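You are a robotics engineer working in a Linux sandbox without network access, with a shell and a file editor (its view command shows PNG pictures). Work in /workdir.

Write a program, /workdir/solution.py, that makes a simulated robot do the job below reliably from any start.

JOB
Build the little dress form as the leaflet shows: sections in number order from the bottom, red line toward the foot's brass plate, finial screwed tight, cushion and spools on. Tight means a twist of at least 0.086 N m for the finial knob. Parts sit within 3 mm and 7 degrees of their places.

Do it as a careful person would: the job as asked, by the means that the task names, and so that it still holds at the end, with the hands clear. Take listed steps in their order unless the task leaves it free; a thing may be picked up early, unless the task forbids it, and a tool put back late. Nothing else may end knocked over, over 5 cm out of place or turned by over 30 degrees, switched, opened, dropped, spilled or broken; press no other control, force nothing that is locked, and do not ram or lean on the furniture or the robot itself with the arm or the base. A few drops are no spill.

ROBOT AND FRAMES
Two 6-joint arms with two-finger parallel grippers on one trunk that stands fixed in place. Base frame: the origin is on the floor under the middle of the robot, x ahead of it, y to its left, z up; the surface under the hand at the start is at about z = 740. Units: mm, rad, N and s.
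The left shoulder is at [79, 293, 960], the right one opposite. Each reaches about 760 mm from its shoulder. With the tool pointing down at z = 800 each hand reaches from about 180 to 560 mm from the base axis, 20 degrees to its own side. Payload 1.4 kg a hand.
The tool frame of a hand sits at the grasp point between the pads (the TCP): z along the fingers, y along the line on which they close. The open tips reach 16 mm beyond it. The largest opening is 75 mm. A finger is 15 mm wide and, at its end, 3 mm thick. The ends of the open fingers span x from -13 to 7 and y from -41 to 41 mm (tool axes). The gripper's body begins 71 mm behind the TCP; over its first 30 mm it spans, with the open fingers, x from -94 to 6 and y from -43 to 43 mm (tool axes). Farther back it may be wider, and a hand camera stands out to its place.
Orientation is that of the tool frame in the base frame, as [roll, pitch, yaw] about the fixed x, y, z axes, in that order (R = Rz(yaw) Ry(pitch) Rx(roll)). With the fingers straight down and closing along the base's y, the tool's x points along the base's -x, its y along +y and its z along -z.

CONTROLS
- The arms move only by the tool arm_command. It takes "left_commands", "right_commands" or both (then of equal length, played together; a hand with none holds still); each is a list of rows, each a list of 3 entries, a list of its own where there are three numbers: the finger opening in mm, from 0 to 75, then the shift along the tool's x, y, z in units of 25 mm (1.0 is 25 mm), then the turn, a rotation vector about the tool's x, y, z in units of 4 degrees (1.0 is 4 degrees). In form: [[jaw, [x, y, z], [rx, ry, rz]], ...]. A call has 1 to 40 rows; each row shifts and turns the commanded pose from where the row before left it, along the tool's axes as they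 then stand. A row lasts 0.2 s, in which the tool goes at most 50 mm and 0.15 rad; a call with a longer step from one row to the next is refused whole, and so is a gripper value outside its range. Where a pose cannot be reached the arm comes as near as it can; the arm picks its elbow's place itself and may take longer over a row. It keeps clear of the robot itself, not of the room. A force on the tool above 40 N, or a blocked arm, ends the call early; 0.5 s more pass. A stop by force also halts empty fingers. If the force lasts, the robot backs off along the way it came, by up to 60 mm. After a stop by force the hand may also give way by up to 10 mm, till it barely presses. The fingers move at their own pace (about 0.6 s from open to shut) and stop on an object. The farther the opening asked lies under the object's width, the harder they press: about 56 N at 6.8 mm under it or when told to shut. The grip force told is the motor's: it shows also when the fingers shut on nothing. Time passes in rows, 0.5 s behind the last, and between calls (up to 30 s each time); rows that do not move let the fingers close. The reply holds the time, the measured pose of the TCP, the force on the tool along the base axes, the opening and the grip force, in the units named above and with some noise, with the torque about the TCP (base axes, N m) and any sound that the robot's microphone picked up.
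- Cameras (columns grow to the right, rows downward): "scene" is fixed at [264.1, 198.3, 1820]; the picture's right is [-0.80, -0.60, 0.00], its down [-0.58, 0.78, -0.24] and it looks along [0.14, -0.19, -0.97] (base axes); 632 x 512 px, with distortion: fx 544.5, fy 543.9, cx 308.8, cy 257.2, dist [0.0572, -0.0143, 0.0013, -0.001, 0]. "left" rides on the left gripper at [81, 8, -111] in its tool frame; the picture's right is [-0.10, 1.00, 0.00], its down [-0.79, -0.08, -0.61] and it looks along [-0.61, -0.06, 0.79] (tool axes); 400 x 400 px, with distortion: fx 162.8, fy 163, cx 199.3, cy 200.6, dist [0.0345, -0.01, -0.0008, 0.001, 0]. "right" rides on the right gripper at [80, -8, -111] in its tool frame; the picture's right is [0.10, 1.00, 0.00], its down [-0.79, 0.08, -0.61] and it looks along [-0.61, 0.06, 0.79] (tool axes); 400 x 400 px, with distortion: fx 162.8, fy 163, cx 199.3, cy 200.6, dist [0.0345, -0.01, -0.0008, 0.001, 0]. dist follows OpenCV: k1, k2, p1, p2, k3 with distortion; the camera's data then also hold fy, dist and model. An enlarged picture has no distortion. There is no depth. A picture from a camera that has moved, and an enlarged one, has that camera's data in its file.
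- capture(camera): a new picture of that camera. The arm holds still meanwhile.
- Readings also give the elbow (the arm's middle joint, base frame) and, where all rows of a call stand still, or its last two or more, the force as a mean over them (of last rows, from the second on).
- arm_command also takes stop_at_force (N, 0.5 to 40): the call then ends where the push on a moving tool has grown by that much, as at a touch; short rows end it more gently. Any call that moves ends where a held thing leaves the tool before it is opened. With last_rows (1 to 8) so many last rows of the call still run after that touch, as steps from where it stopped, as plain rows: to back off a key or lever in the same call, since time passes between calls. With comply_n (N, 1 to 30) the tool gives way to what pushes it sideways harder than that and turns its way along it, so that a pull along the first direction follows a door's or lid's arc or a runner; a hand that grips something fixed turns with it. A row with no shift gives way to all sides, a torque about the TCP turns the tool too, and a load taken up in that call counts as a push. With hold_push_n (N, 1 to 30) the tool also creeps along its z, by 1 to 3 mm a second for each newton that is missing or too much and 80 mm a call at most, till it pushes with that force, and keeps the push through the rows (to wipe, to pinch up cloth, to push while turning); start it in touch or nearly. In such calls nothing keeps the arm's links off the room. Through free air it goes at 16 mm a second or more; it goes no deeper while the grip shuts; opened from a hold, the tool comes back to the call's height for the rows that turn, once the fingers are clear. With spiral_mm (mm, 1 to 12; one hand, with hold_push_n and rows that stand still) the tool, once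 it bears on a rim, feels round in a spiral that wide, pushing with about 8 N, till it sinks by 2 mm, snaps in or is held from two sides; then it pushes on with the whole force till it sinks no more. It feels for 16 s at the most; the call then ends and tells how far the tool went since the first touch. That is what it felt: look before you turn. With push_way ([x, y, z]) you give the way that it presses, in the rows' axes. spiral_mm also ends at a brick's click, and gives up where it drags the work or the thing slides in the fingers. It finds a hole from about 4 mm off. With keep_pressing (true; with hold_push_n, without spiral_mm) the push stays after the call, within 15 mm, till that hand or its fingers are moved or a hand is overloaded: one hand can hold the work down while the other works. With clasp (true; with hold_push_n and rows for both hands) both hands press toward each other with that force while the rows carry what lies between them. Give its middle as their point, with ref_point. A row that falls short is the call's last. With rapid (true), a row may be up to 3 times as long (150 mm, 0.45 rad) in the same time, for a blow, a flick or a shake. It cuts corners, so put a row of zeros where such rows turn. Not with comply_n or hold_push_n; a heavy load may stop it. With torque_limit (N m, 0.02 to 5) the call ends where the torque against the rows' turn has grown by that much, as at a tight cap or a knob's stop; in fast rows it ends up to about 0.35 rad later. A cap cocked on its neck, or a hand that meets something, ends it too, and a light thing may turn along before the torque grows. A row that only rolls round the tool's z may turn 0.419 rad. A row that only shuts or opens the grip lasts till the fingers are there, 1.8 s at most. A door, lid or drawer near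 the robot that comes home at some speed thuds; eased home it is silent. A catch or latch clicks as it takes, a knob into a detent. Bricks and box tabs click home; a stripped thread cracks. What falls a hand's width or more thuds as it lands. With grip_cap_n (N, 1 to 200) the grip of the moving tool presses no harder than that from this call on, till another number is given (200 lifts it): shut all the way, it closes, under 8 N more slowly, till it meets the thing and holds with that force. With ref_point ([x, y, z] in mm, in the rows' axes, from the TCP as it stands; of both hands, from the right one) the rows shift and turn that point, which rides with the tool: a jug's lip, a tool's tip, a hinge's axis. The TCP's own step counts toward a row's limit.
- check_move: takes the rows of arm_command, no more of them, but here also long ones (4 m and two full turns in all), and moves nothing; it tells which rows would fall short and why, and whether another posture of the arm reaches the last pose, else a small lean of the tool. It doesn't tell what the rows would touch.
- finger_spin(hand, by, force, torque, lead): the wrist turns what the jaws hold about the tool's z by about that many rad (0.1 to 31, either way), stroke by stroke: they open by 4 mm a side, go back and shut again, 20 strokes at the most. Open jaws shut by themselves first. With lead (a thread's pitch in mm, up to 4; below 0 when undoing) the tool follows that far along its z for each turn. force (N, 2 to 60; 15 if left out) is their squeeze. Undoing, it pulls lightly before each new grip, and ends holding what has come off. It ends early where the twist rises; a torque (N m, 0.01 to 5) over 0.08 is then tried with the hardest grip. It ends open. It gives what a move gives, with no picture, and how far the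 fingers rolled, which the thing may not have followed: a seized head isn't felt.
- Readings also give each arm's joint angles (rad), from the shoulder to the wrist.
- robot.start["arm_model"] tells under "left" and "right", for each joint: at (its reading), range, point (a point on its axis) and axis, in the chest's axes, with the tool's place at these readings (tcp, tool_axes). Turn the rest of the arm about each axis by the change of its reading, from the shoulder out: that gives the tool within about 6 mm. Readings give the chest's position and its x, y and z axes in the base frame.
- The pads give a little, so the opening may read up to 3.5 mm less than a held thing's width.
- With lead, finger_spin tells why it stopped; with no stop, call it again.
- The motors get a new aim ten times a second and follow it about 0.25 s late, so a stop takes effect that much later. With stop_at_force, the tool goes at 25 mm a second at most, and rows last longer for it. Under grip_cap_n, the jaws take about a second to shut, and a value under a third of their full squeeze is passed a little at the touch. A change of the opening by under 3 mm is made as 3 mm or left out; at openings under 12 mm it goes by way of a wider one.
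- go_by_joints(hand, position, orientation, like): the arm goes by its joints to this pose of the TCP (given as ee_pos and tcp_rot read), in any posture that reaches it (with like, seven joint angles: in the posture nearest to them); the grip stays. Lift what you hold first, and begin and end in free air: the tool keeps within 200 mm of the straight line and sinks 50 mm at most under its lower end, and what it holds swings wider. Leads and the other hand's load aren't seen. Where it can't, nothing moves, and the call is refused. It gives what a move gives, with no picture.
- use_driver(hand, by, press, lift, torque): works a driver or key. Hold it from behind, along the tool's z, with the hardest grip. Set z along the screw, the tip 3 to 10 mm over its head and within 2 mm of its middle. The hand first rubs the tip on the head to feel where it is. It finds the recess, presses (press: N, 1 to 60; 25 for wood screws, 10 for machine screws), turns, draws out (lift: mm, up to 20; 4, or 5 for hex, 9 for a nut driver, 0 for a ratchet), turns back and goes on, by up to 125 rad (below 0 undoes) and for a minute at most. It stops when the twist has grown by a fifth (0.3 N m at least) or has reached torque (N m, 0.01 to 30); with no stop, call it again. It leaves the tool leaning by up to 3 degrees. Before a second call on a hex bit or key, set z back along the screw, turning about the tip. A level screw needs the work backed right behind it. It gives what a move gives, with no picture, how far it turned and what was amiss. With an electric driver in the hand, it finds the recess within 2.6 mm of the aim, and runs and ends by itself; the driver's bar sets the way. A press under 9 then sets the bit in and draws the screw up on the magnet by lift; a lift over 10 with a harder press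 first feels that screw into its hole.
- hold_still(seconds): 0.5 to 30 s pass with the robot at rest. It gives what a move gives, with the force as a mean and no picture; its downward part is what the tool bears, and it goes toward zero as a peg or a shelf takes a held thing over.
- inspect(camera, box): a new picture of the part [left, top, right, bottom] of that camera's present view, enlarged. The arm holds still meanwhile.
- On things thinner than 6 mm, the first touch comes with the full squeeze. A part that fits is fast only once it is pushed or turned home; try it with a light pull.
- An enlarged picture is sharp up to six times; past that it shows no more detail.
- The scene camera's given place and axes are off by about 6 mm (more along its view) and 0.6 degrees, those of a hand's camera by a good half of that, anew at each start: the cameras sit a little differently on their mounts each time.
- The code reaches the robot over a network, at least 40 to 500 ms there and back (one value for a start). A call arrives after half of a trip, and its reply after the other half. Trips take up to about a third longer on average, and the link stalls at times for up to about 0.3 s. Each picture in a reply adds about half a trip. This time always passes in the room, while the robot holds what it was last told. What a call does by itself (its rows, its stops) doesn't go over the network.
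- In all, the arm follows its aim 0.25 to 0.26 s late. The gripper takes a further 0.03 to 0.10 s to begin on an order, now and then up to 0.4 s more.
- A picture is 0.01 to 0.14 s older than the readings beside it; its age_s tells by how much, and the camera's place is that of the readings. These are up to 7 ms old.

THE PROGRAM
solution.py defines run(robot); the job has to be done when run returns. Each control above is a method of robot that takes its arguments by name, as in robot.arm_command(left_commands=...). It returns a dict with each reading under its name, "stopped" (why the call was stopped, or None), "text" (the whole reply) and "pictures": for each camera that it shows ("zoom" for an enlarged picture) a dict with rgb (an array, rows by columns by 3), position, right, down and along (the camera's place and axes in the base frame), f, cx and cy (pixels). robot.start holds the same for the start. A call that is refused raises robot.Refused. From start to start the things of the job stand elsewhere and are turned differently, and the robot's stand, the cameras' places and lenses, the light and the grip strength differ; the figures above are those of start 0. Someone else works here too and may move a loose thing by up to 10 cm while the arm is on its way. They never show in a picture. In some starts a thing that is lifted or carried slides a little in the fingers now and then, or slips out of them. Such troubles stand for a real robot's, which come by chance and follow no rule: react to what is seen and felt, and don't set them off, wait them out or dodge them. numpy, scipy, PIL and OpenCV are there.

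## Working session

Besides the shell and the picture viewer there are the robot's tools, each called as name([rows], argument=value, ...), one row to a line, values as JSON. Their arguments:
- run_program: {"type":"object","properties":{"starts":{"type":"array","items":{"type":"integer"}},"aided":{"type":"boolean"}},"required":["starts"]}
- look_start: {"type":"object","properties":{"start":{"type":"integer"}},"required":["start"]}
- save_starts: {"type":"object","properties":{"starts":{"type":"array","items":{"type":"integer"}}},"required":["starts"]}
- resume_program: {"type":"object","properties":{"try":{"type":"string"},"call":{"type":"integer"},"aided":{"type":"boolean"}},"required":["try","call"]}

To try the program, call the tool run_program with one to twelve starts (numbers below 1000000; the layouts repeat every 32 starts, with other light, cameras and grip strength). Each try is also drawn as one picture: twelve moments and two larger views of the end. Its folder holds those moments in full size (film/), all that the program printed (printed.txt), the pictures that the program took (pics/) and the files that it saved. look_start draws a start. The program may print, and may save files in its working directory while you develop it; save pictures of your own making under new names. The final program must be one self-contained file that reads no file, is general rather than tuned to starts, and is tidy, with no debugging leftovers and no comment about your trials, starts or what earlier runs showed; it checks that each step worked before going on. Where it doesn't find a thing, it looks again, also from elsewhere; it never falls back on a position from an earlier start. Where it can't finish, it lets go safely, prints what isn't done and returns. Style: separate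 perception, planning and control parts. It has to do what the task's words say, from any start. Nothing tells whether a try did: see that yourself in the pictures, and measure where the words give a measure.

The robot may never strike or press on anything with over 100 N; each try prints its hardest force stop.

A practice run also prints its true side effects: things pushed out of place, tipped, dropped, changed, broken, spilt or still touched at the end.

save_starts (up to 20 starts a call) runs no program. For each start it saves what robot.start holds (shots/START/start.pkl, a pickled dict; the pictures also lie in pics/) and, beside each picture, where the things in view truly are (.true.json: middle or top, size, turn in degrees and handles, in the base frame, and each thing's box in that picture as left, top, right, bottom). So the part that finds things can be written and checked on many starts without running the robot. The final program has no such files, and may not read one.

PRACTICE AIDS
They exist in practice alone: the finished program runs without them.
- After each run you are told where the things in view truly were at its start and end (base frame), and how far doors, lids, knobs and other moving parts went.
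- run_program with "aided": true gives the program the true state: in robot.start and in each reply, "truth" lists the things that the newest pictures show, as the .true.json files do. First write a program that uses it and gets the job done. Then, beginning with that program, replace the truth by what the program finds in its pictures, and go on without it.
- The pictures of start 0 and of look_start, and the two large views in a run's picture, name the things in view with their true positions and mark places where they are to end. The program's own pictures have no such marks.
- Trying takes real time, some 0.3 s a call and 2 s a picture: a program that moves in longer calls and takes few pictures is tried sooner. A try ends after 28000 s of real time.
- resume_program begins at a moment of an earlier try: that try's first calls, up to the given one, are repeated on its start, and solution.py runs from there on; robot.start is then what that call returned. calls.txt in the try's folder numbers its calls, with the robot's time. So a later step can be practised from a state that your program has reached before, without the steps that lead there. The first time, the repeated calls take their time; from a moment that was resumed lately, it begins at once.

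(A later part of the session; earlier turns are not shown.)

```bash
cd /workdir && cat src/g_control.py src/h_handling.py
```

```text
from f_planning import *

# ======================================================================================================
# Control
# ======================================================================================================

# How far each joint trails its command, by friction, once it has moved.
FRICTION = np.array([0.0045, 0.014, 0.007, 0.007, 0.0075, 0.0065])
# A swing of the joints that overcomes their friction and hardly shifts the tool.
SWING = np.array([0.005, 0.0135, -0.0105, 0.008, 0.008, 0.0065])
# What the command must add to the joints for the sag of an empty arm.
BIAS = np.array([0.0, -0.004, -0.001, -0.001, 0.0, 0.0])
# How hard the joints hold against a load, in N mm for each rad.
STIFFNESS = np.array([85e3, 85e3, 85e3, 10e3, 10e3, 10e3])


class Setback(Exception):
    """A step did not work out as planned."""


def paced(side, path, speed):
    """Postures, one to a row, along a chain of postures: easing in and out, at up to a speed in mm/s."""
    fine = np.vstack([np.linspace(a, b, 12, endpoint=False) for a, b in zip(path, path[1:])] + [path[-1]])
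    poses = [forward(side, q) for q in fine]
    steps = np.array([twist(inv(A) @ B) for A, B in zip(poses, poses[1:])])
    lengths = np.max([norm(steps[:, :3], axis=1), 330 * norm(steps[:, 3:], axis=1),
                      280 * abs(np.diff(fine, axis=0)).max(1)], 0)
    way = np.concatenate([[0], np.cumsum(lengths + 1e-6)])
    ramp = 2 + int(speed / 80)
    count = int(way[-1] / (0.2 * speed)) + ramp
    pace = np.minimum((np.minimum(np.arange(count), np.arange(count)[::-1]) + 1) / ramp, 1)
    marks = np.cumsum(pace) / pace.sum() * way[-1]
    return list(np.column_stack([np.interp(marks, way, angles) for angles in fine.T]))


class Arm:
    """Moves one arm along joint paths and keeps the belief up with its readings."""

    def __init__(self, robot, belief, side):
        self.robot, self.belief, self.side = robot, belief, side
        self.jaw, self.camera_offsets, self.bias, self.weight = WIDEST, [], BIAS, 0.0
        self.aim = self.read_joints(robot.start)
        self.take(robot.start)

    def read_joints(self, reply):
        q = np.delete(reply[f"{self.side}_joint angles"], 2) - np.array([0, 0, 1, 1, 1, 0]) * math.pi / 2
        return q * [-1, 1, 1, 1, -1, -1] if self.side == "left" else q

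    def take(self, reply):
        self.q, self.gap = self.read_joints(reply), reply[f"{self.side}_finger_gap"]
        self.force, self.torque = (np.array(reply[f"{self.side}_{what}"]) for what in ("force", "torque"))
        self.stopped, self.fresh = reply["stopped"], True
        if f"{self.side} hand out of reach" in reply["text"]:
            self.stopped = "a pose is out of reach"
        if self.stopped:
            self.aim = self.q
        self.belief.read(self.side, self.q, self.aim - self.command(self.q))

    def read_camera(self, camera):
        """A picture's camera pose is a finer reading than the joints', but for a fixed offset."""
        T = camera @ inv(MOUNT[self.side])
        if self.fresh:
            self.camera_offsets.append(T[:3, 3] - forward(self.side, self.q)[:3, 3])
        T[:3, 3] -= np.mean(self.camera_offsets, 0)
        self.q, self.fresh = joints(self.side, T)[0], False
        self.belief.read(self.side, self.q, self.aim - self.command(self.q))

    def command(self, q):
        """The aim at which the arm, with the weight that it bears, comes to rest at joint readings."""
        T, points, axes = chain(self.side, q)
        return q + self.bias + self.weight * np.cross(axes, T[:3, 3] - points)[:, 2] / STIFFNESS

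    def order(self, control, aim, **arguments):
        try:
            reply = control(**arguments)
        except self.robot.Refused as refusal:
            raise Setback(str(refusal)) from refusal
        self.aim = aim
        self.take(reply)

    def jump(self, q):
        """Goes by joints through free air; afterwards the robot's command is known exactly."""
        T = forward(self.side, q)
        self.order(self.robot.go_by_joints, q, hand=self.side, position=T[:3, 3].tolist(),
                   orientation=Rotation.from_matrix(T[:3, :3]).as_euler("xyz").tolist())

    def play(self, aims, **options):
        """Plays one row for each aim."""
        for first in range(0, len(aims), 40):
            chunk = aims[first:first + 40]
            poses = [forward(self.side, q) for q in [self.aim, *chunk]]
            steps = [twist(inv(A) @ B) for A, B in zip(poses, poses[1:])]
            rows = [[float(self.jaw), (step[:3] / 25).tolist(), (step[3:] / math.radians(4)).tolist()]
                    for step in steps]
            self.order(self.robot.arm_command, chunk[-1], **{f"{self.side}_commands": rows}, **options)
            if self.stopped:
                raise Setback(self.stopped)

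    def follow(self, postures, speed=200.0):
        """Goes through postures and comes to rest in the last."""
        self.bias = BIAS
        aims = [self.command(q) for q in postures]
        aims[-1] += np.sign(postures[-1] - [self.q, *postures][-2]) * FRICTION
        self.play(paced(self.side, [self.aim, *aims], speed) + [aims[-1]] * 2)
        self.jump(aims[-1])

    def line(self, T):
        """Joint readings along the straight way to a true tool pose."""
        now = self.belief.hand(self.side)
        count = int(norm(T[:3, 3] - now[:3, 3]) / 15) + 1
        path = [self.belief.readings_for(self.side, blend(now, T, (k + 1) / count)) for k in range(count)]
        if path[-1][1] < 0:
            raise Setback("a pose is out of reach")
        return [q for q, _ in path]

    def glide(self, T, speed=60.0):
        """Takes the tool straight to a true pose, leading each joint by its friction or by the lead that it has."""
        path = self.line(T)
        way = np.clip((path[-1] - self.q) / 0.004, -1, 1)
        lead = way * np.clip(np.sign(way) * (self.aim - self.command(self.q)), FRICTION, 1.7 * FRICTION)
        self.play(paced(self.side, [self.aim, *(self.command(q) + lead for q in path)], speed))

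    def trace(self, poses, speed=150.0, **options):
        """Takes the tool through true poses, leading each joint by its friction in the way that it then moves."""
        path = paced(self.side, [self.q] + [self.belief.readings_for(self.side, T)[0] for T in poses], speed)
        leads = np.clip(np.diff([self.q, *path], axis=0) / 0.002, -1, 1) * FRICTION
        self.play([self.command(q) + lead for q, lead in zip(path, leads)], **options)

    def miss(self, T):
        """How far the tool is short of a pose."""
        return T[:3, 3] - self.belief.hand(self.side)[:3, 3]

    def ease(self, T, speed=60.0):
        """Goes straight to a pose and swings out there, which leaves the joints free of their friction."""
        path = self.line(T)
        aims = [self.command(q) for q in path]
        approach = paced(self.side, [self.aim, *aims], speed) if norm(self.miss(T)) > 4 else []
        swings = [aims[-1] + size * (-1) ** k * SWING for k, size in enumerate(np.linspace(1.9, 0.5, 8))]
        self.play(approach + [aim for aim in swings for _ in range(2)] + aims[-1:])
        self.bias = self.bias + 0.5 * np.clip(path[-1] - self.q, -0.03, 0.03)

    def settle(self, T, across, along, tries=3):
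        """Eases to a pose till it is met sideways and in height."""
        for _ in range(tries):
            self.ease(T)
            miss = self.miss(T)
            note("settle", miss)
            if norm(miss[:2]) < across and abs(miss[2]) < along:
                break

    def hoist(self, T, weight):
        """Lifts a heavy load to a pose, and corrects the guess of its weight by how far the arm sags."""
        for share in (0.35, 0.7):
            self.weight = share * weight
            self.glide(self.belief.hand(self.side))
        self.weight = weight
        for _ in range(4):
            self.glide(T)
            note("hoist", self.weight, self.miss(T), self.force)
            if abs(self.miss(T)[2]) < 5:
                break
            self.weight = float(np.clip(self.weight + self.miss(T)[2] / 5, 0, 15))

    def circle(self, T, radius):
        """Runs a level spiral out from a pose and back in."""
        radii = radius * np.concatenate([np.linspace(0.5, 1, 4), np.ones(7), np.linspace(0.9, 0, 9)])
        poses = [shift(r * math.cos(0.9 * k), r * math.sin(0.9 * k), 0) @ T for k, r in enumerate(radii)]
        self.play([self.command(self.belief.readings_for(self.side, T)[0]) for T in poses])

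    def shut(self, force):
        self.jaw = 0.0
        self.play([self.aim] * 3, grip_cap_n=force)

    def open(self, jaw):
        self.jaw = min(jaw, WIDEST)
        self.pause()

    def pause(self):
        self.play([self.aim] * 3)
from g_control import *

# ======================================================================================================
# Skills: getting about, taking parts and putting them down
# ======================================================================================================

# Lookouts of the left arm, mirrored for the right: bearing and distance from the shoulder, height, turn, tilt.
LOOKOUTS = [(0.0, 310, 1000, 0.0, 0.05), (0.35, 400, 980, -0.9, 0.25), (0.3, 260, 990, -1.5, 0.05),
            (0.75, 270, 990, -0.3, 0.0), (0.35, 470, 980, 0.3, 0.3), (0.0, 450, 1000, 0.0, 0.3),
            (-0.25, 470, 940, 1.1, 0.35), (-0.6, 480, 990, 0.45, 0.42), (-0.8, 340, 980, -0.6, 0.1),
            (-0.8, 400, 950, -0.75, 0.4)]
PARKED = (0.6, 230, 1000, 0.0, 0.2)
# How far a part may shift and turn in the fingers.
IN_HAND = np.array([1.2, 0.7, 1.2, 0.03, 0.04, 0.02])
SQUEEZE, FULL_GRIP, FOOT_WEIGHT = 16.0, 200.0, 11.5


class Handling:
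    """Works with one arm at a time, while the other is parked."""

    def __init__(self, robot):
        self.belief = Belief()
        self.arms = {side: Arm(robot, self.belief, side) for side in SIDES}
        self.eyes = {side: Eye(robot, self.belief, arm) for side, arm in self.arms.items()}
        self.planner, self.busy, self.built = None, None, []

    def load(self, side):
        return next((name for name, holder in self.belief.holder.items() if holder == side), None)

    def bulk(self, side):
        """The opening of a hand, and its load with the pose in it."""
        arm, name = self.arms[side], self.load(side)
        return max(arm.gap, arm.jaw), name and (name, self.belief.poses[name])

    def clearance(self, side, q):
        return self.planner.room().clearance(side, q, *self.bulk(side))

    def route(self, side, q):
        return self.planner.room().route(side, self.arms[side].q, q, *self.bulk(side))

    def travel(self, side, q):
        """Takes an arm through the room to a posture, after parking the other."""
        if self.busy not in (None, side):
            self.park()
        self.busy, route = side, self.route(side, q)
        if route is None:
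            raise Setback("there is no free way")
        self.arms[side].follow(route, 140 if self.load(side) else 200)

    def park(self):
        if self.busy:
            self.travel(self.busy, posture(self.busy, *PARKED))
            self.busy = None

    def hover(self, side, T, *heights):
        """Travels to the first of some heights above a tool pose that is in reach."""
        for height in heights:
            q, margin = self.belief.readings_for(side, shift(0, 0, height) @ T)
            if margin > 0.03:
                return self.travel(side, q)
        raise Setback("a pose is out of reach")

    def rise(self, side, height):
        """Lifts a hand straight up as far as it reaches, or else up and back."""
        now = self.belief.hand(side)
        for way, share in itertools.product((UP, 0.6 * (UP - now[:3, 2])), (1, 0.7, 0.45)):
            T = shift(*way * share * height) @ now
            if self.belief.readings_for(side, T)[1] > 0.02:
                return self.arms[side].glide(T)

    def survey(self):
        """Goes round all lookouts, high above the table: finds the parts, charts the rest, calibrates the arms."""
        for side, arm in self.arms.items():
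            arm.jump(posture(side, *PARKED))
        for side, arm in self.arms.items():
            for number, lookout in enumerate(LOOKOUTS):
                arm.follow([posture(side, *lookout)])
                if number < 2:
                    self.eyes[side].check_fingers()
                self.eyes[side].sweep()
            arm.follow([posture(side, *PARKED)])
        self.planner = Planner(self.belief, *chart_table(self.eyes.values(), self.belief))

    def search(self):
        """Goes round the lookouts till no part is missing."""
        for eye in self.eyes.values():
            eye.tried.clear()
        for side in sorted(SIDES, key=lambda side: side != self.busy):
            postures, self.arms[side].jaw = [posture(side, *lookout) for lookout in LOOKOUTS], WIDEST
            while postures:
                q = postures.pop(np.argmin([norm(q - self.arms[side].q) for q in postures]))
                if self.clearance(side, q) > 20 and self.route(side, q):
                    self.travel(side, q)
                    self.eyes[side].sweep(self.built)
                    if len(self.belief.poses) == len(SHAPES):
                        return
        raise Setback("can't find: " + ", ".join(name for name in ORDER if name not in self.belief.poses))

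    def approach(self, move):
        """Brings the open hand over a part and makes sure of it and of its neighbours."""
        name, side = move.name, move.side
        self.arms[side].jaw = move.grasp.opening
        self.hover(side, self.belief.where(name) @ move.grasp.hand, HOVER + 15, HOVER, 25)
        if not self.eyes[side].confirm(name, IN_HAND if self.belief.on_foot(name) else on_table(1.5, 0.04)):
            self.belief.forget(name)
            raise Setback(f"the {name} isn't where it was")
        self.eyes[side].sweep([name, *self.built])

    def pick(self, move):
        name, side, grasp = move.name, move.side, move.grasp
        arm, eye, belief = self.arms[side], self.eyes[side], self.belief
        T = belief.where(name) @ grasp.hand
        if self.planner.room(name).reaches(side, T, grasp.opening, HOVER) < 1.5:
            raise Setback(f"there is no room to take the {name}")
        arm.settle(shift(0, 0, 22) @ T, 2.0, 4.0, 2)
        arm.glide(T)
        if not eye.confirm(name, on_table(0.7, 0.015)):
            raise Setback(f"the {name} isn't between the fingers")
        T = belief.where(name) @ grasp.hand
        note("at", arm.miss(T))
        for correct in (arm.glide, arm.glide, arm.ease, arm.glide):
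            if norm(arm.miss(T) / [2.5, 2.5, 1.6]) > 1:
                correct(T)
                note("again", correct.__name__, arm.miss(T))
        held = inv(belief.hand(side)) @ belief.where(name)
        held[1, 3] = inv(grasp.hand)[1, 3]
        lift = 22 + belief.on_foot(name) * PLACES[name][1]
        arm.shut(SQUEEZE if grasp.width > 24 else FULL_GRIP)
        note("gripped", name, "gap", arm.gap, "width", grasp.width, "force", arm.force, "moved", arm.miss(T))
        if not max(grasp.width - 4.5, 1.5) < arm.gap < grasp.width + 3:
            raise Setback(f"the fingers didn't close on the {name}")
        belief.put(name, held, IN_HAND, side)
        if name == "foot":
            arm.hoist(shift(0, 0, lift) @ T, FOOT_WEIGHT)
        else:
            self.rise(side, lift)
        self.check_load(side)
        note("lifted", name, "gap", arm.gap, "force", arm.force, "slid", twist(inv(held) @ belief.poses[name]) * [1, 1, 1, 57, 57, 57])

    def check_load(self, side):
        name = self.load(side)
        if self.arms[side].gap < 1.5 or not self.eyes[side].confirm(name, IN_HAND):
            raise Setback(f"the {name} isn't in the hand as it should be")

    def hand_for(self, name, target):
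        """The tool pose that gives a held part a pose; a round part keeps its present turn."""
        if name in ROUND:
            target = target @ pose(rz(heading(inv(target) @ self.belief.where(name))))
        return target @ inv(self.belief.poses[name])

    def let_go(self, side):
        arm = self.arms[side]
        arm.weight = 0.0
        arm.open(arm.gap + 14)

    def set_down(self, side, target):
        arm, belief, name = self.arms[side], self.belief, self.load(side)
        self.hover(side, target @ inv(belief.poses[name]), 25, 15)
        self.eyes[side].sweep(self.built)
        self.check_load(side)
        T = self.hand_for(name, target)
        if self.planner.room().reaches(side, T, arm.gap + 12, 15) < 1.5:
            raise Setback(f"there is no room to put the {name} down")
        arm.settle(shift(0, 0, 12) @ T, 4.0, 2.5, 3)
        for depth in (1.5, 3.5, 6.0):
            arm.glide(shift(0, 0, -depth) @ T, 30)
            if arm.miss(T)[2] > -1.0:
                break
        if arm.weight:
            arm.weight, arm.bias = 0.0, BIAS
            arm.glide(belief.hand(side), 30)
        note("down", arm.miss(T), arm.force)
        now = belief.where(name)
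        self.let_go(side)
        belief.put(name, standing(*now[:2, 3], heading(now)), on_table(1, 0.02))
        self.rise(side, HOVER)
        if not self.eyes[side].confirm(name, on_table(2, 0.04)):
            belief.forget(name)
            raise Setback(f"the {name} isn't where it was put")

    def lose(self, name):
        self.belief.forget(name)

    def recover(self):
        """After a setback: gets the working hand clear and empty, and looks afresh."""
        side = self.busy
        if side is None:
            return
        arm, name = self.arms[side], self.load(side)
        arm.pause()
        if name and arm.gap < 1.5:
            note("DROPPED", name)
            self.lose(name)
            name = None
        if name is None and arm.jaw == 0:
            self.let_go(side)
        if self.clearance(side, arm.q) < 40:
            self.rise(side, HOVER)
        if name is None:
            return self.eyes[side].sweep(self.built)
        self.eyes[side].confirm(name, IN_HAND * 2)
        target = self.planner.spot_for_load(name, side, arm.gap)
        if target is None:
            raise Setback(f"there is nowhere to put the {name} down")
        self.set_down(side, target)
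```

```bash
cd /workdir && cat src/i_building.py src/j_job.py
```

```text
from h_handling import *

# ======================================================================================================
# Skills: fitting parts and tightening the finial
# ======================================================================================================

# How far a part on the form may shift and turn between two looks.
ON_FORM = np.array([0.7, 0.7, 0.3, 0.006, 0.006, 0.01])
# How high the finial stands over its seat when its thread begins to take.
THREAD = 6.0
# Turning the finial twists the form: first by the play of its joints, then like a spring of about 0.6 N m a rad.
PLAY_TWIST, TIGHT_TWIST, MOST_TWIST = 0.27, 0.5, 0.57
# What the wrist must feel beyond the free running of the finial, in N m: well over the 0.086 that count as tight.
TIGHT_TORQUE = 0.12
# Swings of the form's top that leave each joint in the middle of its play.
SWAYS = (0.22, -0.18, 0.14, -0.1, 0.06, -0.03, 0.0)


def support_of(name):
    return "foot" if name in ORDER[1:5] else "shoulder" if name == "finial" else ORDER[ORDER.index(name) - 1]


class Building(Handling):
    """Puts held parts on the form by sight, and works the finial."""

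    def seat_of(self, name):
        """The pose in which a part sits on the one under it; of alike ones, that nearest to its present turn."""
        under = support_of(name)
        seat = self.belief.where(under) @ inv(PLACES[under][0]) @ PLACES[name][0]
        step = 1e-3 if name in ROUND else math.pi / 2 if name == "pole" else math.tau
        if under == "pole":
            quarters = round(heading(inv(seat) @ self.belief.where("foot")) / (math.pi / 2))
            seat = seat @ pose(rz(quarters * math.pi / 2))
        return seat @ pose(rz(step * round(heading(inv(seat) @ self.belief.where(name)) / step)))

    def offset(self, name):
        """The twist from a part's seat to where it is."""
        return twist(inv(self.seat_of(name)) @ self.belief.where(name))

    def over_seat(self, name, height, turn=0.0):
        """The tool pose that holds a part at a height over its seat."""
        return self.seat_of(name) @ pose(rz(turn), UP * height) @ inv(self.belief.poses[name])

    def watch(self, side, name, spread=ON_FORM / 2, both=False):
        """Measures a part and, if it shows, the one under it, which may have moved by a spread."""
        eye, under = self.eyes[side], support_of(name)
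        points = [carry(T, SHAPES[name].vertices) for T in (self.belief.where(name), self.seat_of(name))]
        if under != "foot":
            vertices = SHAPES[under].vertices
            points.append(carry(self.belief.where(under), vertices[vertices[:, 2] > SHAPES[under].height - 48]))
        view = eye.zoom(np.vstack(points), 25 if under == "foot" else 8)
        if not any(eye.measure(view, name, 0.4, IN_HAND * scale) for scale in (0.33, 1, 3, 7)):
            raise Setback(f"the {name} doesn't show where it should")
        if not any(eye.measure(view, under, 0.4, spread * scale) for scale in ((1, 3, 8) if both else (1,))) and both:
            raise Setback(f"the {under} doesn't show where it should")

    def align(self, side, name, height):
        """Brings a held part to a height right over its seat."""
        for _ in range(4):
            self.arms[side].ease(self.over_seat(name, height))
            self.watch(side, name)
            note("align", self.offset(name) * [1, 1, 1, 57, 57, 57])
            if norm(self.offset(name)[:2]) < 1.1:
                break

    def lower(self, side, name, floor):
        """Lowers a part to a height over its seat in short steps, and circles where it sticks."""
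        arm, entry, radius = self.arms[side], PLACES[name][1], 3.0
        aim = entry - 4
        arm.glide(self.over_seat(name, aim), 25)
        while radius < 6.5:
            height = self.offset(name)[2]
            note("down", aim, self.offset(name)[:3], "force", arm.force)
            if height < floor + 0.8:
                break
            if height > aim + 3.2:
                aim = max(height - 4.5, floor - 3)
                note("CIRCLE", radius)
                arm.circle(self.over_seat(name, aim), radius)
                radius += 1
            else:
                aim = max(min(aim, height) - (5 if height > entry - 6 else 9), floor - 3)
                arm.glide(self.over_seat(name, aim), 25)

    def fit(self, move):
        """Puts the held part on the form. The finial is only started on its thread."""
        name, side = move.name, move.side
        arm, belief, entry = self.arms[side], self.belief, PLACES[name][1]
        floor = THREAD * (name == "finial")
        self.hover(side, move.target @ inv(belief.poses[name]), entry + 26, entry + 18, entry + 12)
        self.check_load(side)
        self.watch(side, name, ON_FORM * 2, both=True)
        for _ in range(3):
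            self.align(side, name, entry + 6)
            self.lower(side, name, floor)
            if name == "finial":
                arm.trace([self.over_seat(name, floor - 2, -0.1 * (k + 1)) for k in range(10)])
            self.watch(side, name)
            note("seated", self.offset(name) * [1, 1, 1, 57, 57, 57])
            if self.offset(name)[2] < max(entry - 4, floor + 0.8):
                break
            if name == "finial":
                arm.trace([self.over_seat(name, entry + 2, 0.1 * (k + 1)) for k in range(10)])
            arm.glide(self.over_seat(name, entry + 8), 25)
        else:
            raise Setback(f"the {name} won't go on")
        seat = self.seat_of(name) @ shift(0, 0, floor)
        self.let_go(side)
        belief.put(name, seat, ON_FORM * 2)
        self.rise(side, 28)
        if not self.seated(side, name):
            raise Setback(f"the {name} doesn't sit right")

    def seated(self, side, name):
        self.watch(side, name)
        offset = self.offset(name) - [0, 0, THREAD * (name == "finial"), 0, 0, 0]
        note("left", offset * [1, 1, 1, 57, 57, 57])
        return norm(offset[:2]) < 2.5 and abs(offset[2]) < 2.0 and norm(offset[3:]) < 0.1

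    def lose(self, name):
        """A part that slips out right over its seat may well have dropped onto it."""
        if self.built and support_of(name) in self.built and norm(self.offset(name)[:2]) < 6:
            self.belief.put(name, self.seat_of(name) @ shift(0, 0, 2), IN_HAND * 2)
        else:
            self.belief.forget(name)

    def form_twist(self, side):
        """Looks at the top of the form; gives how far it is twisted clockwise against the foot."""
        self.belief.loosen("finial", ON_FORM)
        self.watch(side, "finial", np.array([0.8, 0.8, 0.3, 0.004, 0.004, 0.08]), both=True)
        turned = -heading(inv(self.belief.where("foot")) @ self.belief.where("shoulder"))
        note("twist", math.degrees(turned), "height", self.offset("finial")[2], self.arms[side].force, float(self.arms[side].torque[2]))
        return turned

    def round_finial(self, strokes, azimuth):
        """The pose of a hand that is to grip the finial from an azimuth."""
        return pose(rz(azimuth), self.belief.where("finial")[:3, 3]) @ strokes.grasp.hand

    def come_to_finial(self):
        """Brings an open hand round the finial; gives the strokes that it can make there."""
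        plans = [self.planner.plan_strokes(side) for side in sorted(SIDES, key=lambda side: side != self.busy)]
        strokes = next((plan for plan in plans if plan), None)
        if strokes is None:
            raise Setback("no hand can turn the finial")
        side, middle = strokes.side, (strokes.first + strokes.last) / 2
        self.arms[side].jaw = strokes.grasp.opening
        self.hover(side, self.round_finial(strokes, middle), 28, 20, 10)
        self.form_twist(side)
        self.arms[side].glide(self.round_finial(strokes, middle))
        return strokes, middle

    def grip_finial(self, strokes, now, azimuth):
        """Swings the open hand round the finial to an azimuth and grips. Gives its pose against the form's axis."""
        side, arm = strokes.side, self.arms[strokes.side]
        if abs(azimuth - now) > 0.01:
            arm.trace([self.round_finial(strokes, a) for a in np.linspace(now, azimuth, 13)[1:]], 200)
        for _ in range(3):
            self.form_twist(side)
            T = self.round_finial(strokes, azimuth)
            note("knob", arm.miss(T))
            if norm(arm.miss(T) / [2.5, 2.5, 1.5]) < 1:
                break
            arm.ease(T)
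        hand = inv(pose(rz(azimuth), self.belief.where("finial")[:3, 3])) @ self.belief.hand(side)
        hand[1, 3] = 0
        arm.shut(FULL_GRIP)
        if abs(arm.gap - strokes.grasp.width + 1) > 3:
            raise Setback("the fingers didn't close on the finial")
        return hand

    def turn_finial(self, side, hand, start, end, share):
        """Carries the gripped finial round the form's axis between two azimuths; gives the form's twist.

        The top of the form is expected to turn along by a share of that.
        """
        centre = [*self.belief.where("foot")[:2, 3], self.belief.where("finial")[2, 3] - 0.3]
        azimuths = np.linspace(start, end, int(abs(end - start) / 0.1) + 2)[1:]
        self.arms[side].trace([pose(rz(azimuth), centre) @ hand for azimuth in azimuths], torque_limit=0.3)
        self.belief.poses["shoulder"] = self.belief.poses["shoulder"] @ pose(rz(share * (end - start)))
        return self.form_twist(side)

    def stroke(self, strokes, hand, step, running):
        """Turns the gripped finial in steps till the stroke ends or it is tight, then lets the form unwind.

        Gives the hand's azimuth and whether the finial is tight. Adds to the torques felt while it runs free.
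        """
        side, azimuth, turned, tight = strokes.side, strokes.first, 0.0, False
        while azimuth > strokes.last + 0.01 and not tight:
            loaded = turned > PLAY_TWIST + 0.04
            start, azimuth = azimuth, max(azimuth - (0.12 if loaded else step), strokes.last)
            turned = self.turn_finial(side, hand, start, azimuth, 0.4 * loaded)
            torque = self.arms[side].torque[2]
            if turned < PLAY_TWIST + 0.04:
                running.append(torque)
            tight = turned > (TIGHT_TWIST if torque - np.median(running or [0.05]) > TIGHT_TORQUE else MOST_TWIST)
        if turned > PLAY_TWIST + 0.04:
            note("LOADED", math.degrees(turned), float(torque), float(np.median(running or [0.05])), tight)
            start, azimuth = azimuth, min(azimuth + turned - PLAY_TWIST, strokes.first)
            self.turn_finial(side, hand, start, azimuth, 1.0)
        return azimuth, tight

    def tighten(self):
        """Screws the finial down stroke by stroke, with care in the first strokes and near its seat."""
        strokes, azimuth = self.come_to_finial()
        side, heights, running, tight = strokes.side, [], [], False
        while not tight:
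            hand = self.grip_finial(strokes, azimuth, strokes.first)
            heights.append(self.offset("finial")[2])
            if len(heights) > 10 and heights[-11] - heights[-1] < 0.5:
                raise Setback("the finial doesn't go down")
            step = 0.2 if heights[-1] < 0.45 else 0.45 if len(heights) < 2 or heights[-1] < 0.9 else math.pi
            azimuth, tight = self.stroke(strokes, hand, step, running)
            self.arms[side].open(strokes.grasp.opening)
        self.form_twist(side)
        self.rise(side, 28)
        if self.offset("finial")[2] > 1.5:
            raise Setback("the finial jams above its seat")

    def straighten(self):
        """Sways the form by its tight finial less and less, till its top is in line with the foot."""
        strokes, azimuth = self.come_to_finial()
        side, hand = strokes.side, self.grip_finial(strokes, azimuth, azimuth)
        turned = self.form_twist(side)
        for count, wanted in enumerate(SWAYS + (0.0,) * 3):
            if count < len(SWAYS) or abs(turned) > 0.025:
                start, azimuth = azimuth, float(np.clip(azimuth + turned + wanted, strokes.last, strokes.first))
                turned = self.turn_finial(side, hand, start, azimuth, 1.0)
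        self.arms[side].open(strokes.grasp.opening)
        self.rise(side, 28)
        return strokes

    def review(self, strokes):
        """Looks over the whole form from a step back; gives each part's twist from its place on the foot."""
        side, belief, eye = strokes.side, self.belief, self.eyes[strokes.side]
        middle = (strokes.first + strokes.last) / 2
        self.hover(side, shift(*rz(middle) @ [-70, 0, 0]) @ self.round_finial(strokes, middle), 0, -20)
        for name in ORDER[ORDER.index("hem board"):ORDER.index("shoulder")]:
            belief.put(name, belief.where("foot") @ PLACES[name][0], np.array([1.2, 1.2, 0.3, 0.004, 0.004, 0.07]))
        offsets = {}
        for names in (ORDER[:5], ORDER[5:]):
            view = eye.zoom(np.vstack([carry(belief.where(name), SHAPES[name].vertices) for name in names]), 8)
            for name in names:
                if eye.measure(view, name, 0.35, ON_FORM):
                    offsets[name] = twist(inv(belief.where("foot") @ PLACES[name][0]) @ belief.where(name))
                    note("review", name, offsets[name] * [1, 1, 1, 57, 57, 57])
        return offsets
from i_building import *

# ======================================================================================================
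# The job
# ======================================================================================================

MOST_TRIES = 8


class Job(Building):
    """Decides from the state of the work what comes next, and tries again after a setback."""

    def __init__(self, robot):
        super().__init__(robot)
        self.handy, self.tight, self.straight = set(), False, False
        self.tries, self.moves = collections.Counter(), collections.defaultdict(list)

    def plan(self, name, onto_form, ghosts=()):
        return self.planner.plan(name, onto_form, ghosts, self.moves[name])

    def begin(self, move):
        """Should the move fail, its grasp is less likely to be chosen again."""
        self.moves[move.name].append(move)
        self.approach(move)

    def shift_part(self, move):
        self.begin(move)
        self.pick(move)
        self.set_down(move.side, move.target)
        self.moves[move.name].clear()

    def stage(self, name):
        """Moves a part to a handier spot on the table, or else a neighbour that hems it in."""
        loose = [other for other in self.belief.poses if other not in self.built]
        loose.sort(key=lambda other: norm((self.belief.where(other) - self.belief.where(name))[:2, 3]))
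        for part in loose[:4]:
            move = self.plan(part, False)
            if move:
                return self.shift_part(move)
        raise Setback(f"no hand can take the {name}")

    def place_foot(self, name):
        """Stands the foot where both hands reach the top of the form, with its plate toward the robot if that works."""
        move = self.plan(name, True)
        if move is None:
            return self.stage(name)
        self.shift_part(move)
        if math.sin(heading(move.target)) < 0 or self.tries["place_foot", name] > 1:
            self.built.append(name)

    def make_handy(self, name):
        """Sees to it that a part can be taken for building once the form has grown to its place."""
        if self.tries["make_handy", name] > 3 or self.plan(name, True, ORDER[1:ORDER.index(name)]):
            self.handy.add(name)
        else:
            self.stage(name)

    def add(self, name):
        move = self.plan(name, True)
        if move is None:
            return self.stage(name)
        self.begin(move)
        if not (self.belief.on_foot(name) and self.seated(move.side, name)):
            self.pick(move)
            self.fit(move)
        self.built.append(name)

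    def find(self, name):
        self.search()

    def fasten(self, name):
        self.tighten()
        self.tight = True

    def finish(self, name):
        offsets = self.review(self.straighten())
        turns = [abs(offset[5]) for part, offset in offsets.items() if part in SECTIONS + ["hem board", "shoulder"]]
        if len(turns) < 5 or max(turns) > 0.09:
            raise Setback("the form isn't seen to be straight")
        self.straight = True

    def next_step(self):
        """The next thing to do and the part that it is about, or None when all is done."""
        left = [name for name in ORDER if name not in self.built]
        missing = [name for name in left if name not in self.belief.poses]
        if missing:
            return self.find, missing[0]
        if "foot" in left:
            blocking = [name for name in left[1:] if self.planner.in_the_way(name)]
            return (self.stage, blocking[0]) if blocking else (self.place_foot, "foot")
        self.planner.site = self.belief.where("foot").copy()
        awkward = [name for name in left if name not in self.handy]
        if awkward:
            return self.make_handy, min(awkward, key=lambda name: self.belief.where(name)[0, 3])
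        if left:
            return self.add, left[0]
        if not self.tight:
            return self.fasten, "finial"
        return None if self.straight else (self.finish, "finial")

    def attempt(self, action, *arguments):
        try:
            action(*arguments)
        except Setback as setback:
            print("Setback:", setback)
            note("SETBACK", str(setback))
            return False
        return True

    def work(self):
        while step := self.next_step():
            key = step[0].__name__, step[1]
            self.tries[key] += 1
            note("=====", *key)
            if self.tries[key] > MOST_TRIES:
                break
            if not self.attempt(*step) and not any(self.attempt(self.recover) for _ in range(4)):
                break

    def report(self):
        left = [name for name in ORDER if name not in self.built]
        undone = (f"not on the form: {', '.join(left)}" if left else "the finial isn't tight" if not self.tight
                  else None if self.straight else "the form isn't seen to be straight")
        print(f"Not finished: {undone}." if undone else "The dress form is built and its finial is tight.")


def run(robot):
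    job = Job(robot)
    if job.attempt(job.survey):
        job.work()
        job.attempt(job.park)
    job.report()
```

```bash
cd /workdir && cat src/z_dev.py tmp/build.py tmp/main_all.py tmp/ed.py tmp/replay.py
```

```text
from j_job import *
import os, pickle, time, traceback, glob
np.set_printoptions(precision=1, suppress=True, linewidth=200)
class Dev:
    """recording wrapper (development only)"""
    def __init__(s, robot):
        s.robot = robot; s.start = robot.start; s.Refused = robot.Refused; s.log = []; s.n = 0; s.pic = 0; s.truth = {}; s.t = 0
        s.keep(robot.start, 'start', {})
        s.resumed = robot.start.get('time', 1) > 0.5
        if s.resumed: s.start = pickle.load(open('/workdir/shots/0/start.pkl', 'rb'))
    def keep(s, r, name, k):
        if 'time' in r: s.t = r['time']
        if r.get('truth'):
            sp = 0
            for t in r['truth']:
                key = t['name']
                if 'spool' in key: key += str(sp); sp += 1
                s.truth[key] = t
            s.last_truth = r['truth']
        r = dict(r)
        if r.get('pictures'): r['pictures'] = {c: {**p, 'rgb': None} for c, p in r['pictures'].items()}
        s.log.append((name, k, r))
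    def __getattr__(s, name):
        if name.startswith('__'): raise AttributeError(name)
        def call(**k):
            r = getattr(s.robot, name)(**k); s.n += 1
            if r.get('pictures'): s.pic += 1
            s.keep(r, name, k)
            if r.get('stopped'): note('STOPPED', name, r['stopped'])
            if 'sound' in r.get('text', '').lower() or 'heard' in r.get('text', '').lower(): note('TEXT', r['text'][:900])
            return r
        return call
DEV = {}
def _fmt(w):
    if isinstance(w, Sighting): return 'q=%.2f n=%.0f px=%.2f' % (w.quality, w.support, w.pixel)
    if isinstance(w, float): return '%.2f' % w
    if isinstance(w, list) and w and isinstance(w[0], tuple): return ' | '.join('%s %.2f r%.2f' % (f[1], f[0], f[3]) for f in w[:4])
    return str(w)
def _note(*words):
    r = DEV['robot']
    extra = ''
    if str(words[0]) in ('measure', 'fingers'): extra = ' chi=%.0f' % getattr(DEV['job'].belief, 'surprise', -1)
    print('[c%d p%d t%.0f]' % (r.n, r.pic, r.t), *[_fmt(w) for w in words], extra, file=DEV['out'], flush=True)
    sg = [w for w in words if isinstance(w, Sighting)] + [w[0][2] for w in words if isinstance(w, list) and w and isinstance(w[0], tuple)]
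    if sg and hasattr(sg[0], 'outline'):
        o = sg[0].outline; e = o.errors(sg[0].pose)[0]
        DEV.setdefault('marks', []).append((r.pic, words[0], str(words[1])[:12], o.view.project(carry(sg[0].pose, o.points)).astype(np.float16), e.astype(np.float16), o.strength.astype(np.float16)))
def _install():
    import sys
    for m in list(sys.modules.values()):
        if getattr(m, '__file__', '') and '/workdir/src/' in (m.__file__ or '') and hasattr(m, 'note'): m.note = _note
    globals()['note'] = _note
TRUE = {'iron foot': 'foot', 'pin cushion ring': 'cushion', 'turned pole': 'pole', 'hem board': 'hem board', 'hem section': 'section 1', 'hip section': 'section 2', 'seat section': 'section 3', 'belly section': 'section 4', 'waist section': 'section 5', 'rib section': 'section 6', 'bust section': 'section 7', 'shoulder section': 'shoulder', 'neck piece': 'neck', 'finial knob': 'finial'}
def compare(job, truth):
    sp = ['blue spool', 'yellow spool']; rows = []
    for t in truth:
        n = TRUE.get(t['name']) or (sp.pop(0) if 'spool' in t['name'] else None)
        if n is None: continue
        if n not in job.belief.poses: note('MISSING', n, t['centre']); continue
        V = SHAPES[n].vertices; T = job.belief.where(n); c = carry(T, (V.min(0) + V.max(0)) / 2)
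        dy = 0 if n in ROUND else np.degrees(wrap(heading(T) - np.radians(t['yaw'])))
        if n == 'pole': dy = (dy + 45) % 90 - 45
        rows.append((n, c, c - t['centre'], dy))
    if len(rows) > 3:
        A = np.vstack([[[1, 0, -c[1]], [0, 1, c[0]]] for n, c, d, y in rows]); b = np.concatenate([d[:2] for n, c, d, y in rows]); w = np.ones(len(b))
        for _ in range(10): x = np.linalg.lstsq(A * w[:, None], b * w, rcond=None)[0]; w = 1 / np.sqrt(1 + (b - A @ x) ** 2)
        res = (b - A @ x).reshape(-1, 2)
        note('COMPARE gauge', x * [1, 1, 1e3], 'worst %.1f mm' % abs(res).max(), 'yaw %.1f' % max(abs(r[3]) for r in rows), [(r[0], e.round(1).tolist(), round(r[3], 1)) for r, e in zip(rows, res) if abs(e).max() > 1.5 or abs(r[3]) > 3].__repr__())
def run(robot):
    r = Dev(robot); DEV.update(robot=r, out=open(os.environ.get('DEVLOG', 'log.txt'), 'w')); _install(); t0 = time.process_time()
    try:
        job = DEV['job'] = Job(r)
        dev_main(job, r)
    except Exception:
        print(traceback.format_exc().strip().splitlines()[-1]); note('CRASH', traceback.format_exc())
    finally:
        note('cpu', time.process_time() - t0)
        if not os.environ.get('DEVLOG'): pickle.dump(r.log, open('log.pkl', 'wb'))
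        pickle.dump(DEV.get('marks', []), open(os.environ.get('DEVLOG', 'log.txt')[:-4] + '_marks.pkl', 'wb'))
def attach(job, r):
    for o in [job, *job.arms.values(), *job.eyes.values()]: o.robot = r
def save(job, r, tag, index):
    attach(job, None); recs = {s: e.records for s, e in job.eyes.items()}
    for e in job.eyes.values(): e.records = []
    try:
        state = dict(index=index, belief=job.belief.__dict__, arms={s: a.__dict__.copy() for s, a in job.arms.items()}, eyes={s: dict(felts=e.felts, wide=View(e.wide.image[:1, :1], e.wide.focal, e.wide.centre, e.wide.lens).__dict__) for s, e in job.eyes.items()},
                     planner={k: v for k, v in job.planner.__dict__.items() if k != 'belief'}, job={k: v for k, v in job.__dict__.items() if k not in ('belief', 'arms', 'eyes', 'planner', 'robot', 'moves')})
        state['moves'] = {n: [(m.name, m.side, tuple(m.grasp), m.target) for m in v] for n, v in job.moves.items()}
        for a in state['arms'].values(): a.pop('belief'); a.pop('robot')
        pickle.dump(state, open('ck_%04d_%s.pkl' % (r.n, tag.replace(' ', '')), 'wb'))
    finally:
        attach(job, r)
        for s, e in job.eyes.items(): e.records = recs[s]
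def restore(job, f):
    st = pickle.load(open(f, 'rb')); job.belief.__dict__.update(st['belief']); job.__dict__.update(st['job'])
    for s in SIDES: job.arms[s].__dict__.update(st['arms'][s]); job.eyes[s].__dict__.update(st['eyes'][s]); w = st['eyes'][s]['wide']; job.eyes[s].wide = View(np.zeros((400, 400, 3), np.float32), w['focal'], w['centre'], w['lens'])
    for n, v in st.get('moves', {}).items(): job.moves[n] = [Move(a, b, Grasp(*g), t) for a, b, g, t in v]
    job.planner = Planner.__new__(Planner); job.planner.__dict__.update(st['planner']); job.planner.belief = job.belief
    return st['index']
def tell(r):
    d = {t['name'][:6]: t for t in getattr(r, 'last_truth', [])}
    s = 'TRUTH ' + ' '.join('%s' % int(d[n]['yaw']) if n in d else '.' for n in ['iron f','turned','hem bo','hem se','hip se','seat s','belly ','waist ','rib se','bust s','should','neck p','finial'])
    if 'finial' in d and 'should' in d: s += ' rel %d ' % ((d['finial']['yaw'] - d['should']['yaw'] + 180) % 360 - 180)
    return s + [[int(v) for v in d[n]['centre']] for n in ('iron f', 'should', 'finial') if n in d].__repr__()
def run_all(job, r):
    def checkpointed():
        step = Job.next_step(job)
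        if step and (step[0].__name__ != 'make_handy' or not job.handy):
            del job.next_step, job.form_twist
            save(job, r, step[0].__name__ + '_' + step[1], 0)
            job.next_step, job.form_twist = checkpointed, twisted
        return step
    def twisted(side):
        t = Job.form_twist(job, side)
        if r.truth: note(tell(r))
        return t
    if r.resumed:
        f = open('/workdir/tmp/resume.txt').read().strip(); restore(job, f); r.n = int(f.split('ck_')[1][:4]); note('RESUMED', f); job.tries.clear()
    else:
        job.survey()
        if r.truth: compare(job, list(r.truth.values()))
    job.next_step, job.form_twist = checkpointed, twisted
    job.work(); job.attempt(job.park); job.report(); note('END', job.built[-1:], job.tight, job.straight)
import sys,glob,re
# usage: build.py [dev_main_file]  (no argument: final program)
files=sorted(f for f in glob.glob('/workdir/src/[a-y]_*.py'))
dev=sys.argv[1:] 
parts=[]
for f in files+(['/workdir/src/z_dev.py']+dev if dev else []):
    s=re.sub(r'^from [a-z]_\w+ import \*\n','',open(f).read(),flags=re.M).strip('\n')
    parts.append(s)
s='\n\n\n'.join(parts)+'\n'
if not dev:
    s=s.replace('def note(*words):\n    pass\n\n\n','')
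    s=re.sub(r'^ *note\(.*\n','',s,flags=re.M)
open('/workdir/solution.py','w').write(s)
compile(s,'solution.py','exec'); print(len(s.splitlines()),'lines')
def dev_main(job, r):
    run_all(job, r)
def sub(p, old, new, count=1):
    p='/workdir/src/'+p; s=open(p).read()
    assert s.count(old)>=1, ('not found', p, old)
    assert count!=1 or s.count(old)==1, ('ambiguous', p, old, s.count(old))
    open(p,'w').write(s.replace(old,new))
"""offline replay of a recorded try from a checkpoint:  from replay import *; job,r=load('024/10',380,src)"""
import sys,os,glob,pickle,numpy as np,cv2
class Done(BaseException): pass
class Stub:
    class Refused(Exception): pass
    def __init__(s,d,call,stop=10**9):
        s.L=pickle.load(open(d+'/log.pkl','rb')); s.i=call; s.stop=stop
        s.fs=sorted([f for f in glob.glob(d+'/pics/*.png') if not f.split('/')[-1].startswith('000_')],key=lambda f:int(f.split('/')[-1].split('_')[0]))
        s.p=sum(1 for n,k,r in s.L[1:call+1] if r.get('pictures'))
        s.start=pickle.load(open('/workdir/shots/0/start.pkl','rb'))
        for c,p in s.L[0][2]['pictures'].items(): s.start['pictures'][c].update({k:v for k,v in p.items() if k!='rgb'})
        s.start.update({k:v for k,v in s.L[0][2].items() if k!='pictures'})
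    def __getattr__(s,name):
        if name.startswith('__'): raise AttributeError(name)
        def call(**k):
            s.i+=1
            if s.i>=len(s.L) or s.i>s.stop: raise Done('end')
            n,kk,r=s.L[s.i]
            if n!=name: raise Done('diverged at %d: %s vs %s'%(s.i,n,name))
            if r.get('pictures'):
                for c in r['pictures']: r['pictures'][c]['rgb']=cv2.imread(s.fs[s.p])[:,:,::-1].copy()
                s.p+=1
            return r
        return call
def load(run,call,src='/workdir/src',stop=10**9,quiet=False):
    sys.path.insert(0,src)
    import z_dev as Z
    d='/workdir/runs/'+run.replace('/','_start')
    cks=sorted(f for f in glob.glob(d+'/ck_*') if int(f.split('ck_')[1][:4])<=call)
    n=int(cks[-1].split('ck_')[1][:4]) if cks else 0
    stub=Stub(d,n,stop); r=Z.Dev(stub); r.n=n; r.pic=stub.p
    Z.DEV.update(robot=r,out=open('/dev/null','w') if quiet else sys.stdout)
    for m in list(sys.modules.values()):
        if (getattr(m,'__file__','') or '').startswith(src) and hasattr(m,'note'): m.note=Z._note
    job=Z.DEV['job']=Z.Job(r)
    if cks: Z.restore(job,cks[-1])
    return job,r,Z
def go(job,survey=False):
    try:
        if survey: job.survey()
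        job.work()
    except Done as e: print('DONE',e)
```

```bash
cd /workdir && grep -E "TRIAL pole|align" runs/025_start2/log.txt | tail -62 | cut -c1-200; python3 tmp/lagstats.py 025 | tail -30
```

```text
[c227 p91 t426] align [ 0.5  1.  40.1  0.1  0.1 -0. ] 
[c232 p92 t450] align [ 1.6  0.3 41.7 -0.4 -0.1  0. ] 
[c234 p93 t454] align [ 0.1 -0.  41.   0.1  0.  -0. ] 
[c239 p94 t472] align [ 2.1 -0.9 40.5 -0.  -0.2  0. ] 
[c241 p95 t476] align [-1.3  0.7 39.   0.1  0.  -0. ] 
[c243 p96 t481] align [-2.2 -0.5 38.7 -0.2  0.2 -0. ] 
[c245 p97 t485] align [-0.2 -0.3 41.4 -0.1 -0.   0. ] 
[c249 p98 t498] align [ 1.1 -1.1 41.  -0.  -0.2 -0. ] 
[c251 p99 t503] align [ 1.6  0.9 40.9  0.  -0.1 -0. ] 
[c253 p100 t507] align [-0.2 -0.6 40.3 -0.1 -0.  -0. ] 
[c257 p101 t520] align [ 1.7  1.  41.9  0.1 -0.3 -0. ] 
[c259 p102 t525] align [-0.9 -2.6 39.2 -0.3  0.1  0. ] 
[c261 p103 t530] align [ 1.   2.4 42.1  0.1 -0.2 -0. ] 
[c263 p104 t534] align [ 1.2  0.8 40.5  0.  -0.1 -0. ] 
[c268 p105 t546] align [-1.8 -1.2 39.3 -0.1  0.3 -0. ] 
[c270 p106 t551] align [-0.5  0.2 39.  -0.1 -0.1 -0. ] 
[c274 p107 t566] align [ 1.5  1.2 41.7  0.1  0.  -0. ] 
[c276 p108 t571] align [-1.  -0.1 39.3 -0.1  0.3 -0. ] 
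[c315 p119 t651] align [ 1.  -0.5 24.2  0.1  0.2 -0.6] 
[c317 p120 t656] align [-1.4  1.2 22.1  0.1  0.5 -0.3] 
[c319 p121 t660] align [-0.5  0.5 23.7 -0.1  0.  -0.2] 
[c320 p121 t667] TRIAL pole 0 1 1 [-0.5  0.5] [-0.2 -1.5 -5.6  0.1] 
[c323 p122 t674] align [-0.7 -1.  24.2  0.1  0.1 -0.3] 
[c325 p123 t678] align [ 0.8  0.6 24.8  0.3 -0.1 -0.1] 
[c326 p123 t685] TRIAL pole 1 1 1 [0.8 0.6] [ 0.2 -0.9 -5.7 -0.2] 
[c329 p124 t691] align [-2.2  1.2 22.4  0.3  0.3  0.2] 
[c331 p125 t696] align [ 0.6  1.2 24.2  0.2 -0.2 -0.1] 
[c333 p126 t700] align [-1.1  1.  24.3  0.1  0.2  0.4] 
[c335 p127 t704] align [-0.1  0.6 24.8  0.   0.1  0.2] 
[c339 p127 t716] TRIAL pole 2 1 2 [-0.1  0.6] [ 0.7 -0.9 -2.8  1.2] [ 0.6 -0.8 -6.9 -0.4] 
[c342 p128 t722] align [-1.2 -0.7 23.9  0.1 -0.1  0.3] 
[c344 p129 t727] align [ 0.5  0.7 24.   0.  -0.1 -0.1] 
[c346 p129 t745] TRIAL pole 3 1 2 [0.5 0.7] [ 0.3 -0.2 -2.9  1.4] [ 0.5 -1.2 -4.7  0.5] 
[c349 p130 t751] align [-0.6 -0.4 23.9  0.1  0.1  0.3] 
[c353 p130 t773] TRIAL pole 4 0 2 [-0.6 -0.4] [-0.3 -1.2 -2.9  0.9] [ 0.8 -0.4 -2.7  1.4] 
[c356 p131 t779] align [ 0.1  2.1 24.9  0.3  0.1  0.4] 
[c358 p132 t784] align [ 1.4  1.8 25.8  0.3 -0.1 -0.2] 
[c360 p133 t788] align [-1.1 -1.7 22.  -0.1  0.4 -0. ] 
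[c362 p134 t793] align [ 1.3 -1.2 24.  -0.  -0.  -0.1] 
[c364 p134 t805] TRIAL pole 0 0 2 [ 1.3 -1.2] [-0.1 -0.8 -3.4  1.3] [-0.2 -0.3 -3.   0.6] 
[c367 p135 t811] align [-1.6 -0.5 25.7 -0.1 -0.1  0.4] 
[c369 p136 t816] align [-0.3 -0.4 23.4  0.   0.2 -0.2] 
[c371 p136 t828] TRIAL pole 1 0 2 [-0.3 -0.4] [-0.3  0.  -3.2  0.9] [-0.5  0.4 -3.2  1.4] 
[c374 p137 t834] align [ 0.8  0.7 23.3  0.3 -0.2  0. ] 
[c378 p137 t846] TRIAL pole 2 0 2 [0.8 0.7] [-0.  -0.4 -2.1  1.8] [ 1.  -1.3 -2.9  1.2] 
[c381 p138 t852] align [-0.7 -0.1 23.8 -0.   0.2  0.1] 
[c383 p138 t870] TRIAL pole 3 0 2 [-0.7 -0.1] [-0.7  0.4 -3.1  0.9] [ 0.4 -0.3 -2.9  2.2] 
[c386 p139 t877] align [ 1.  -1.6 26.7 -0.2 -0.  -0.2] 
[c388 p140 t881] align [-0.  -0.8 22.6 -0.1 -0.   0.3] 
[c392 p140 t903] TRIAL pole 4 0 2 [-0.  -0.8] [ 0.6 -1.  -3.   2.9] [ 0.1 -0.8 -3.1  0.7] 
[c395 p141 t909] align [-0.8  1.  23.   0.   0.4  0.1] 
[c397 p142 t914] align [-0.3 -0.4 23.5 -0.1 -0.1  0.1] 
[c399 p142 t926] TRIAL pole 0 0 2 [-0.3 -0.4] [ 0.9 -1.1 -2.7  1.7] [-0.3 -0.3 -2.9  1.2] 
[c402 p143 t933] align [ 3.  -0.8 24.2  0.  -0.2 -0.1] 
[c404 p144 t937] align [ 0.1 -0.1 24.5  0.1  0.   0. ] 
[c406 p144 t949] TRIAL pole 1 0 2 [ 0.1 -0.1] [ 0.2 -1.  -3.4  1.3] [ 0.5 -0.2 -2.8  2.2] 
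[c409 p145 t956] align [-0.   0.9 23.6  0.2  0.3  0.1] 
[c413 p145 t968] TRIAL pole 2 0 2 [-0.   0.9] [ 0.9 -1.  -2.8  0.7] [ 0.7 -0.2 -2.8  1.1] 
[c416 p146 t974] align [ 0.4  0.8 24.4  0.1 -0.1  0. ] 
[c418 p146 t992] TRIAL pole 3 0 2 [0.4 0.8] [ 0.1 -1.3 -2.6  0.1] [ 0.6 -0.7 -2.8  0.9] 
[c421 p147 t998] align [ 0.  -0.5 24.9  0.2 -0.1 -0. ] 
[c425 p147 t1020] TRIAL pole 4 0 2 [ 0.  -0.5] [-0.9  0.1 -3.5  0.8] [ 0.1 -0.  -2.9  1.3] 
```

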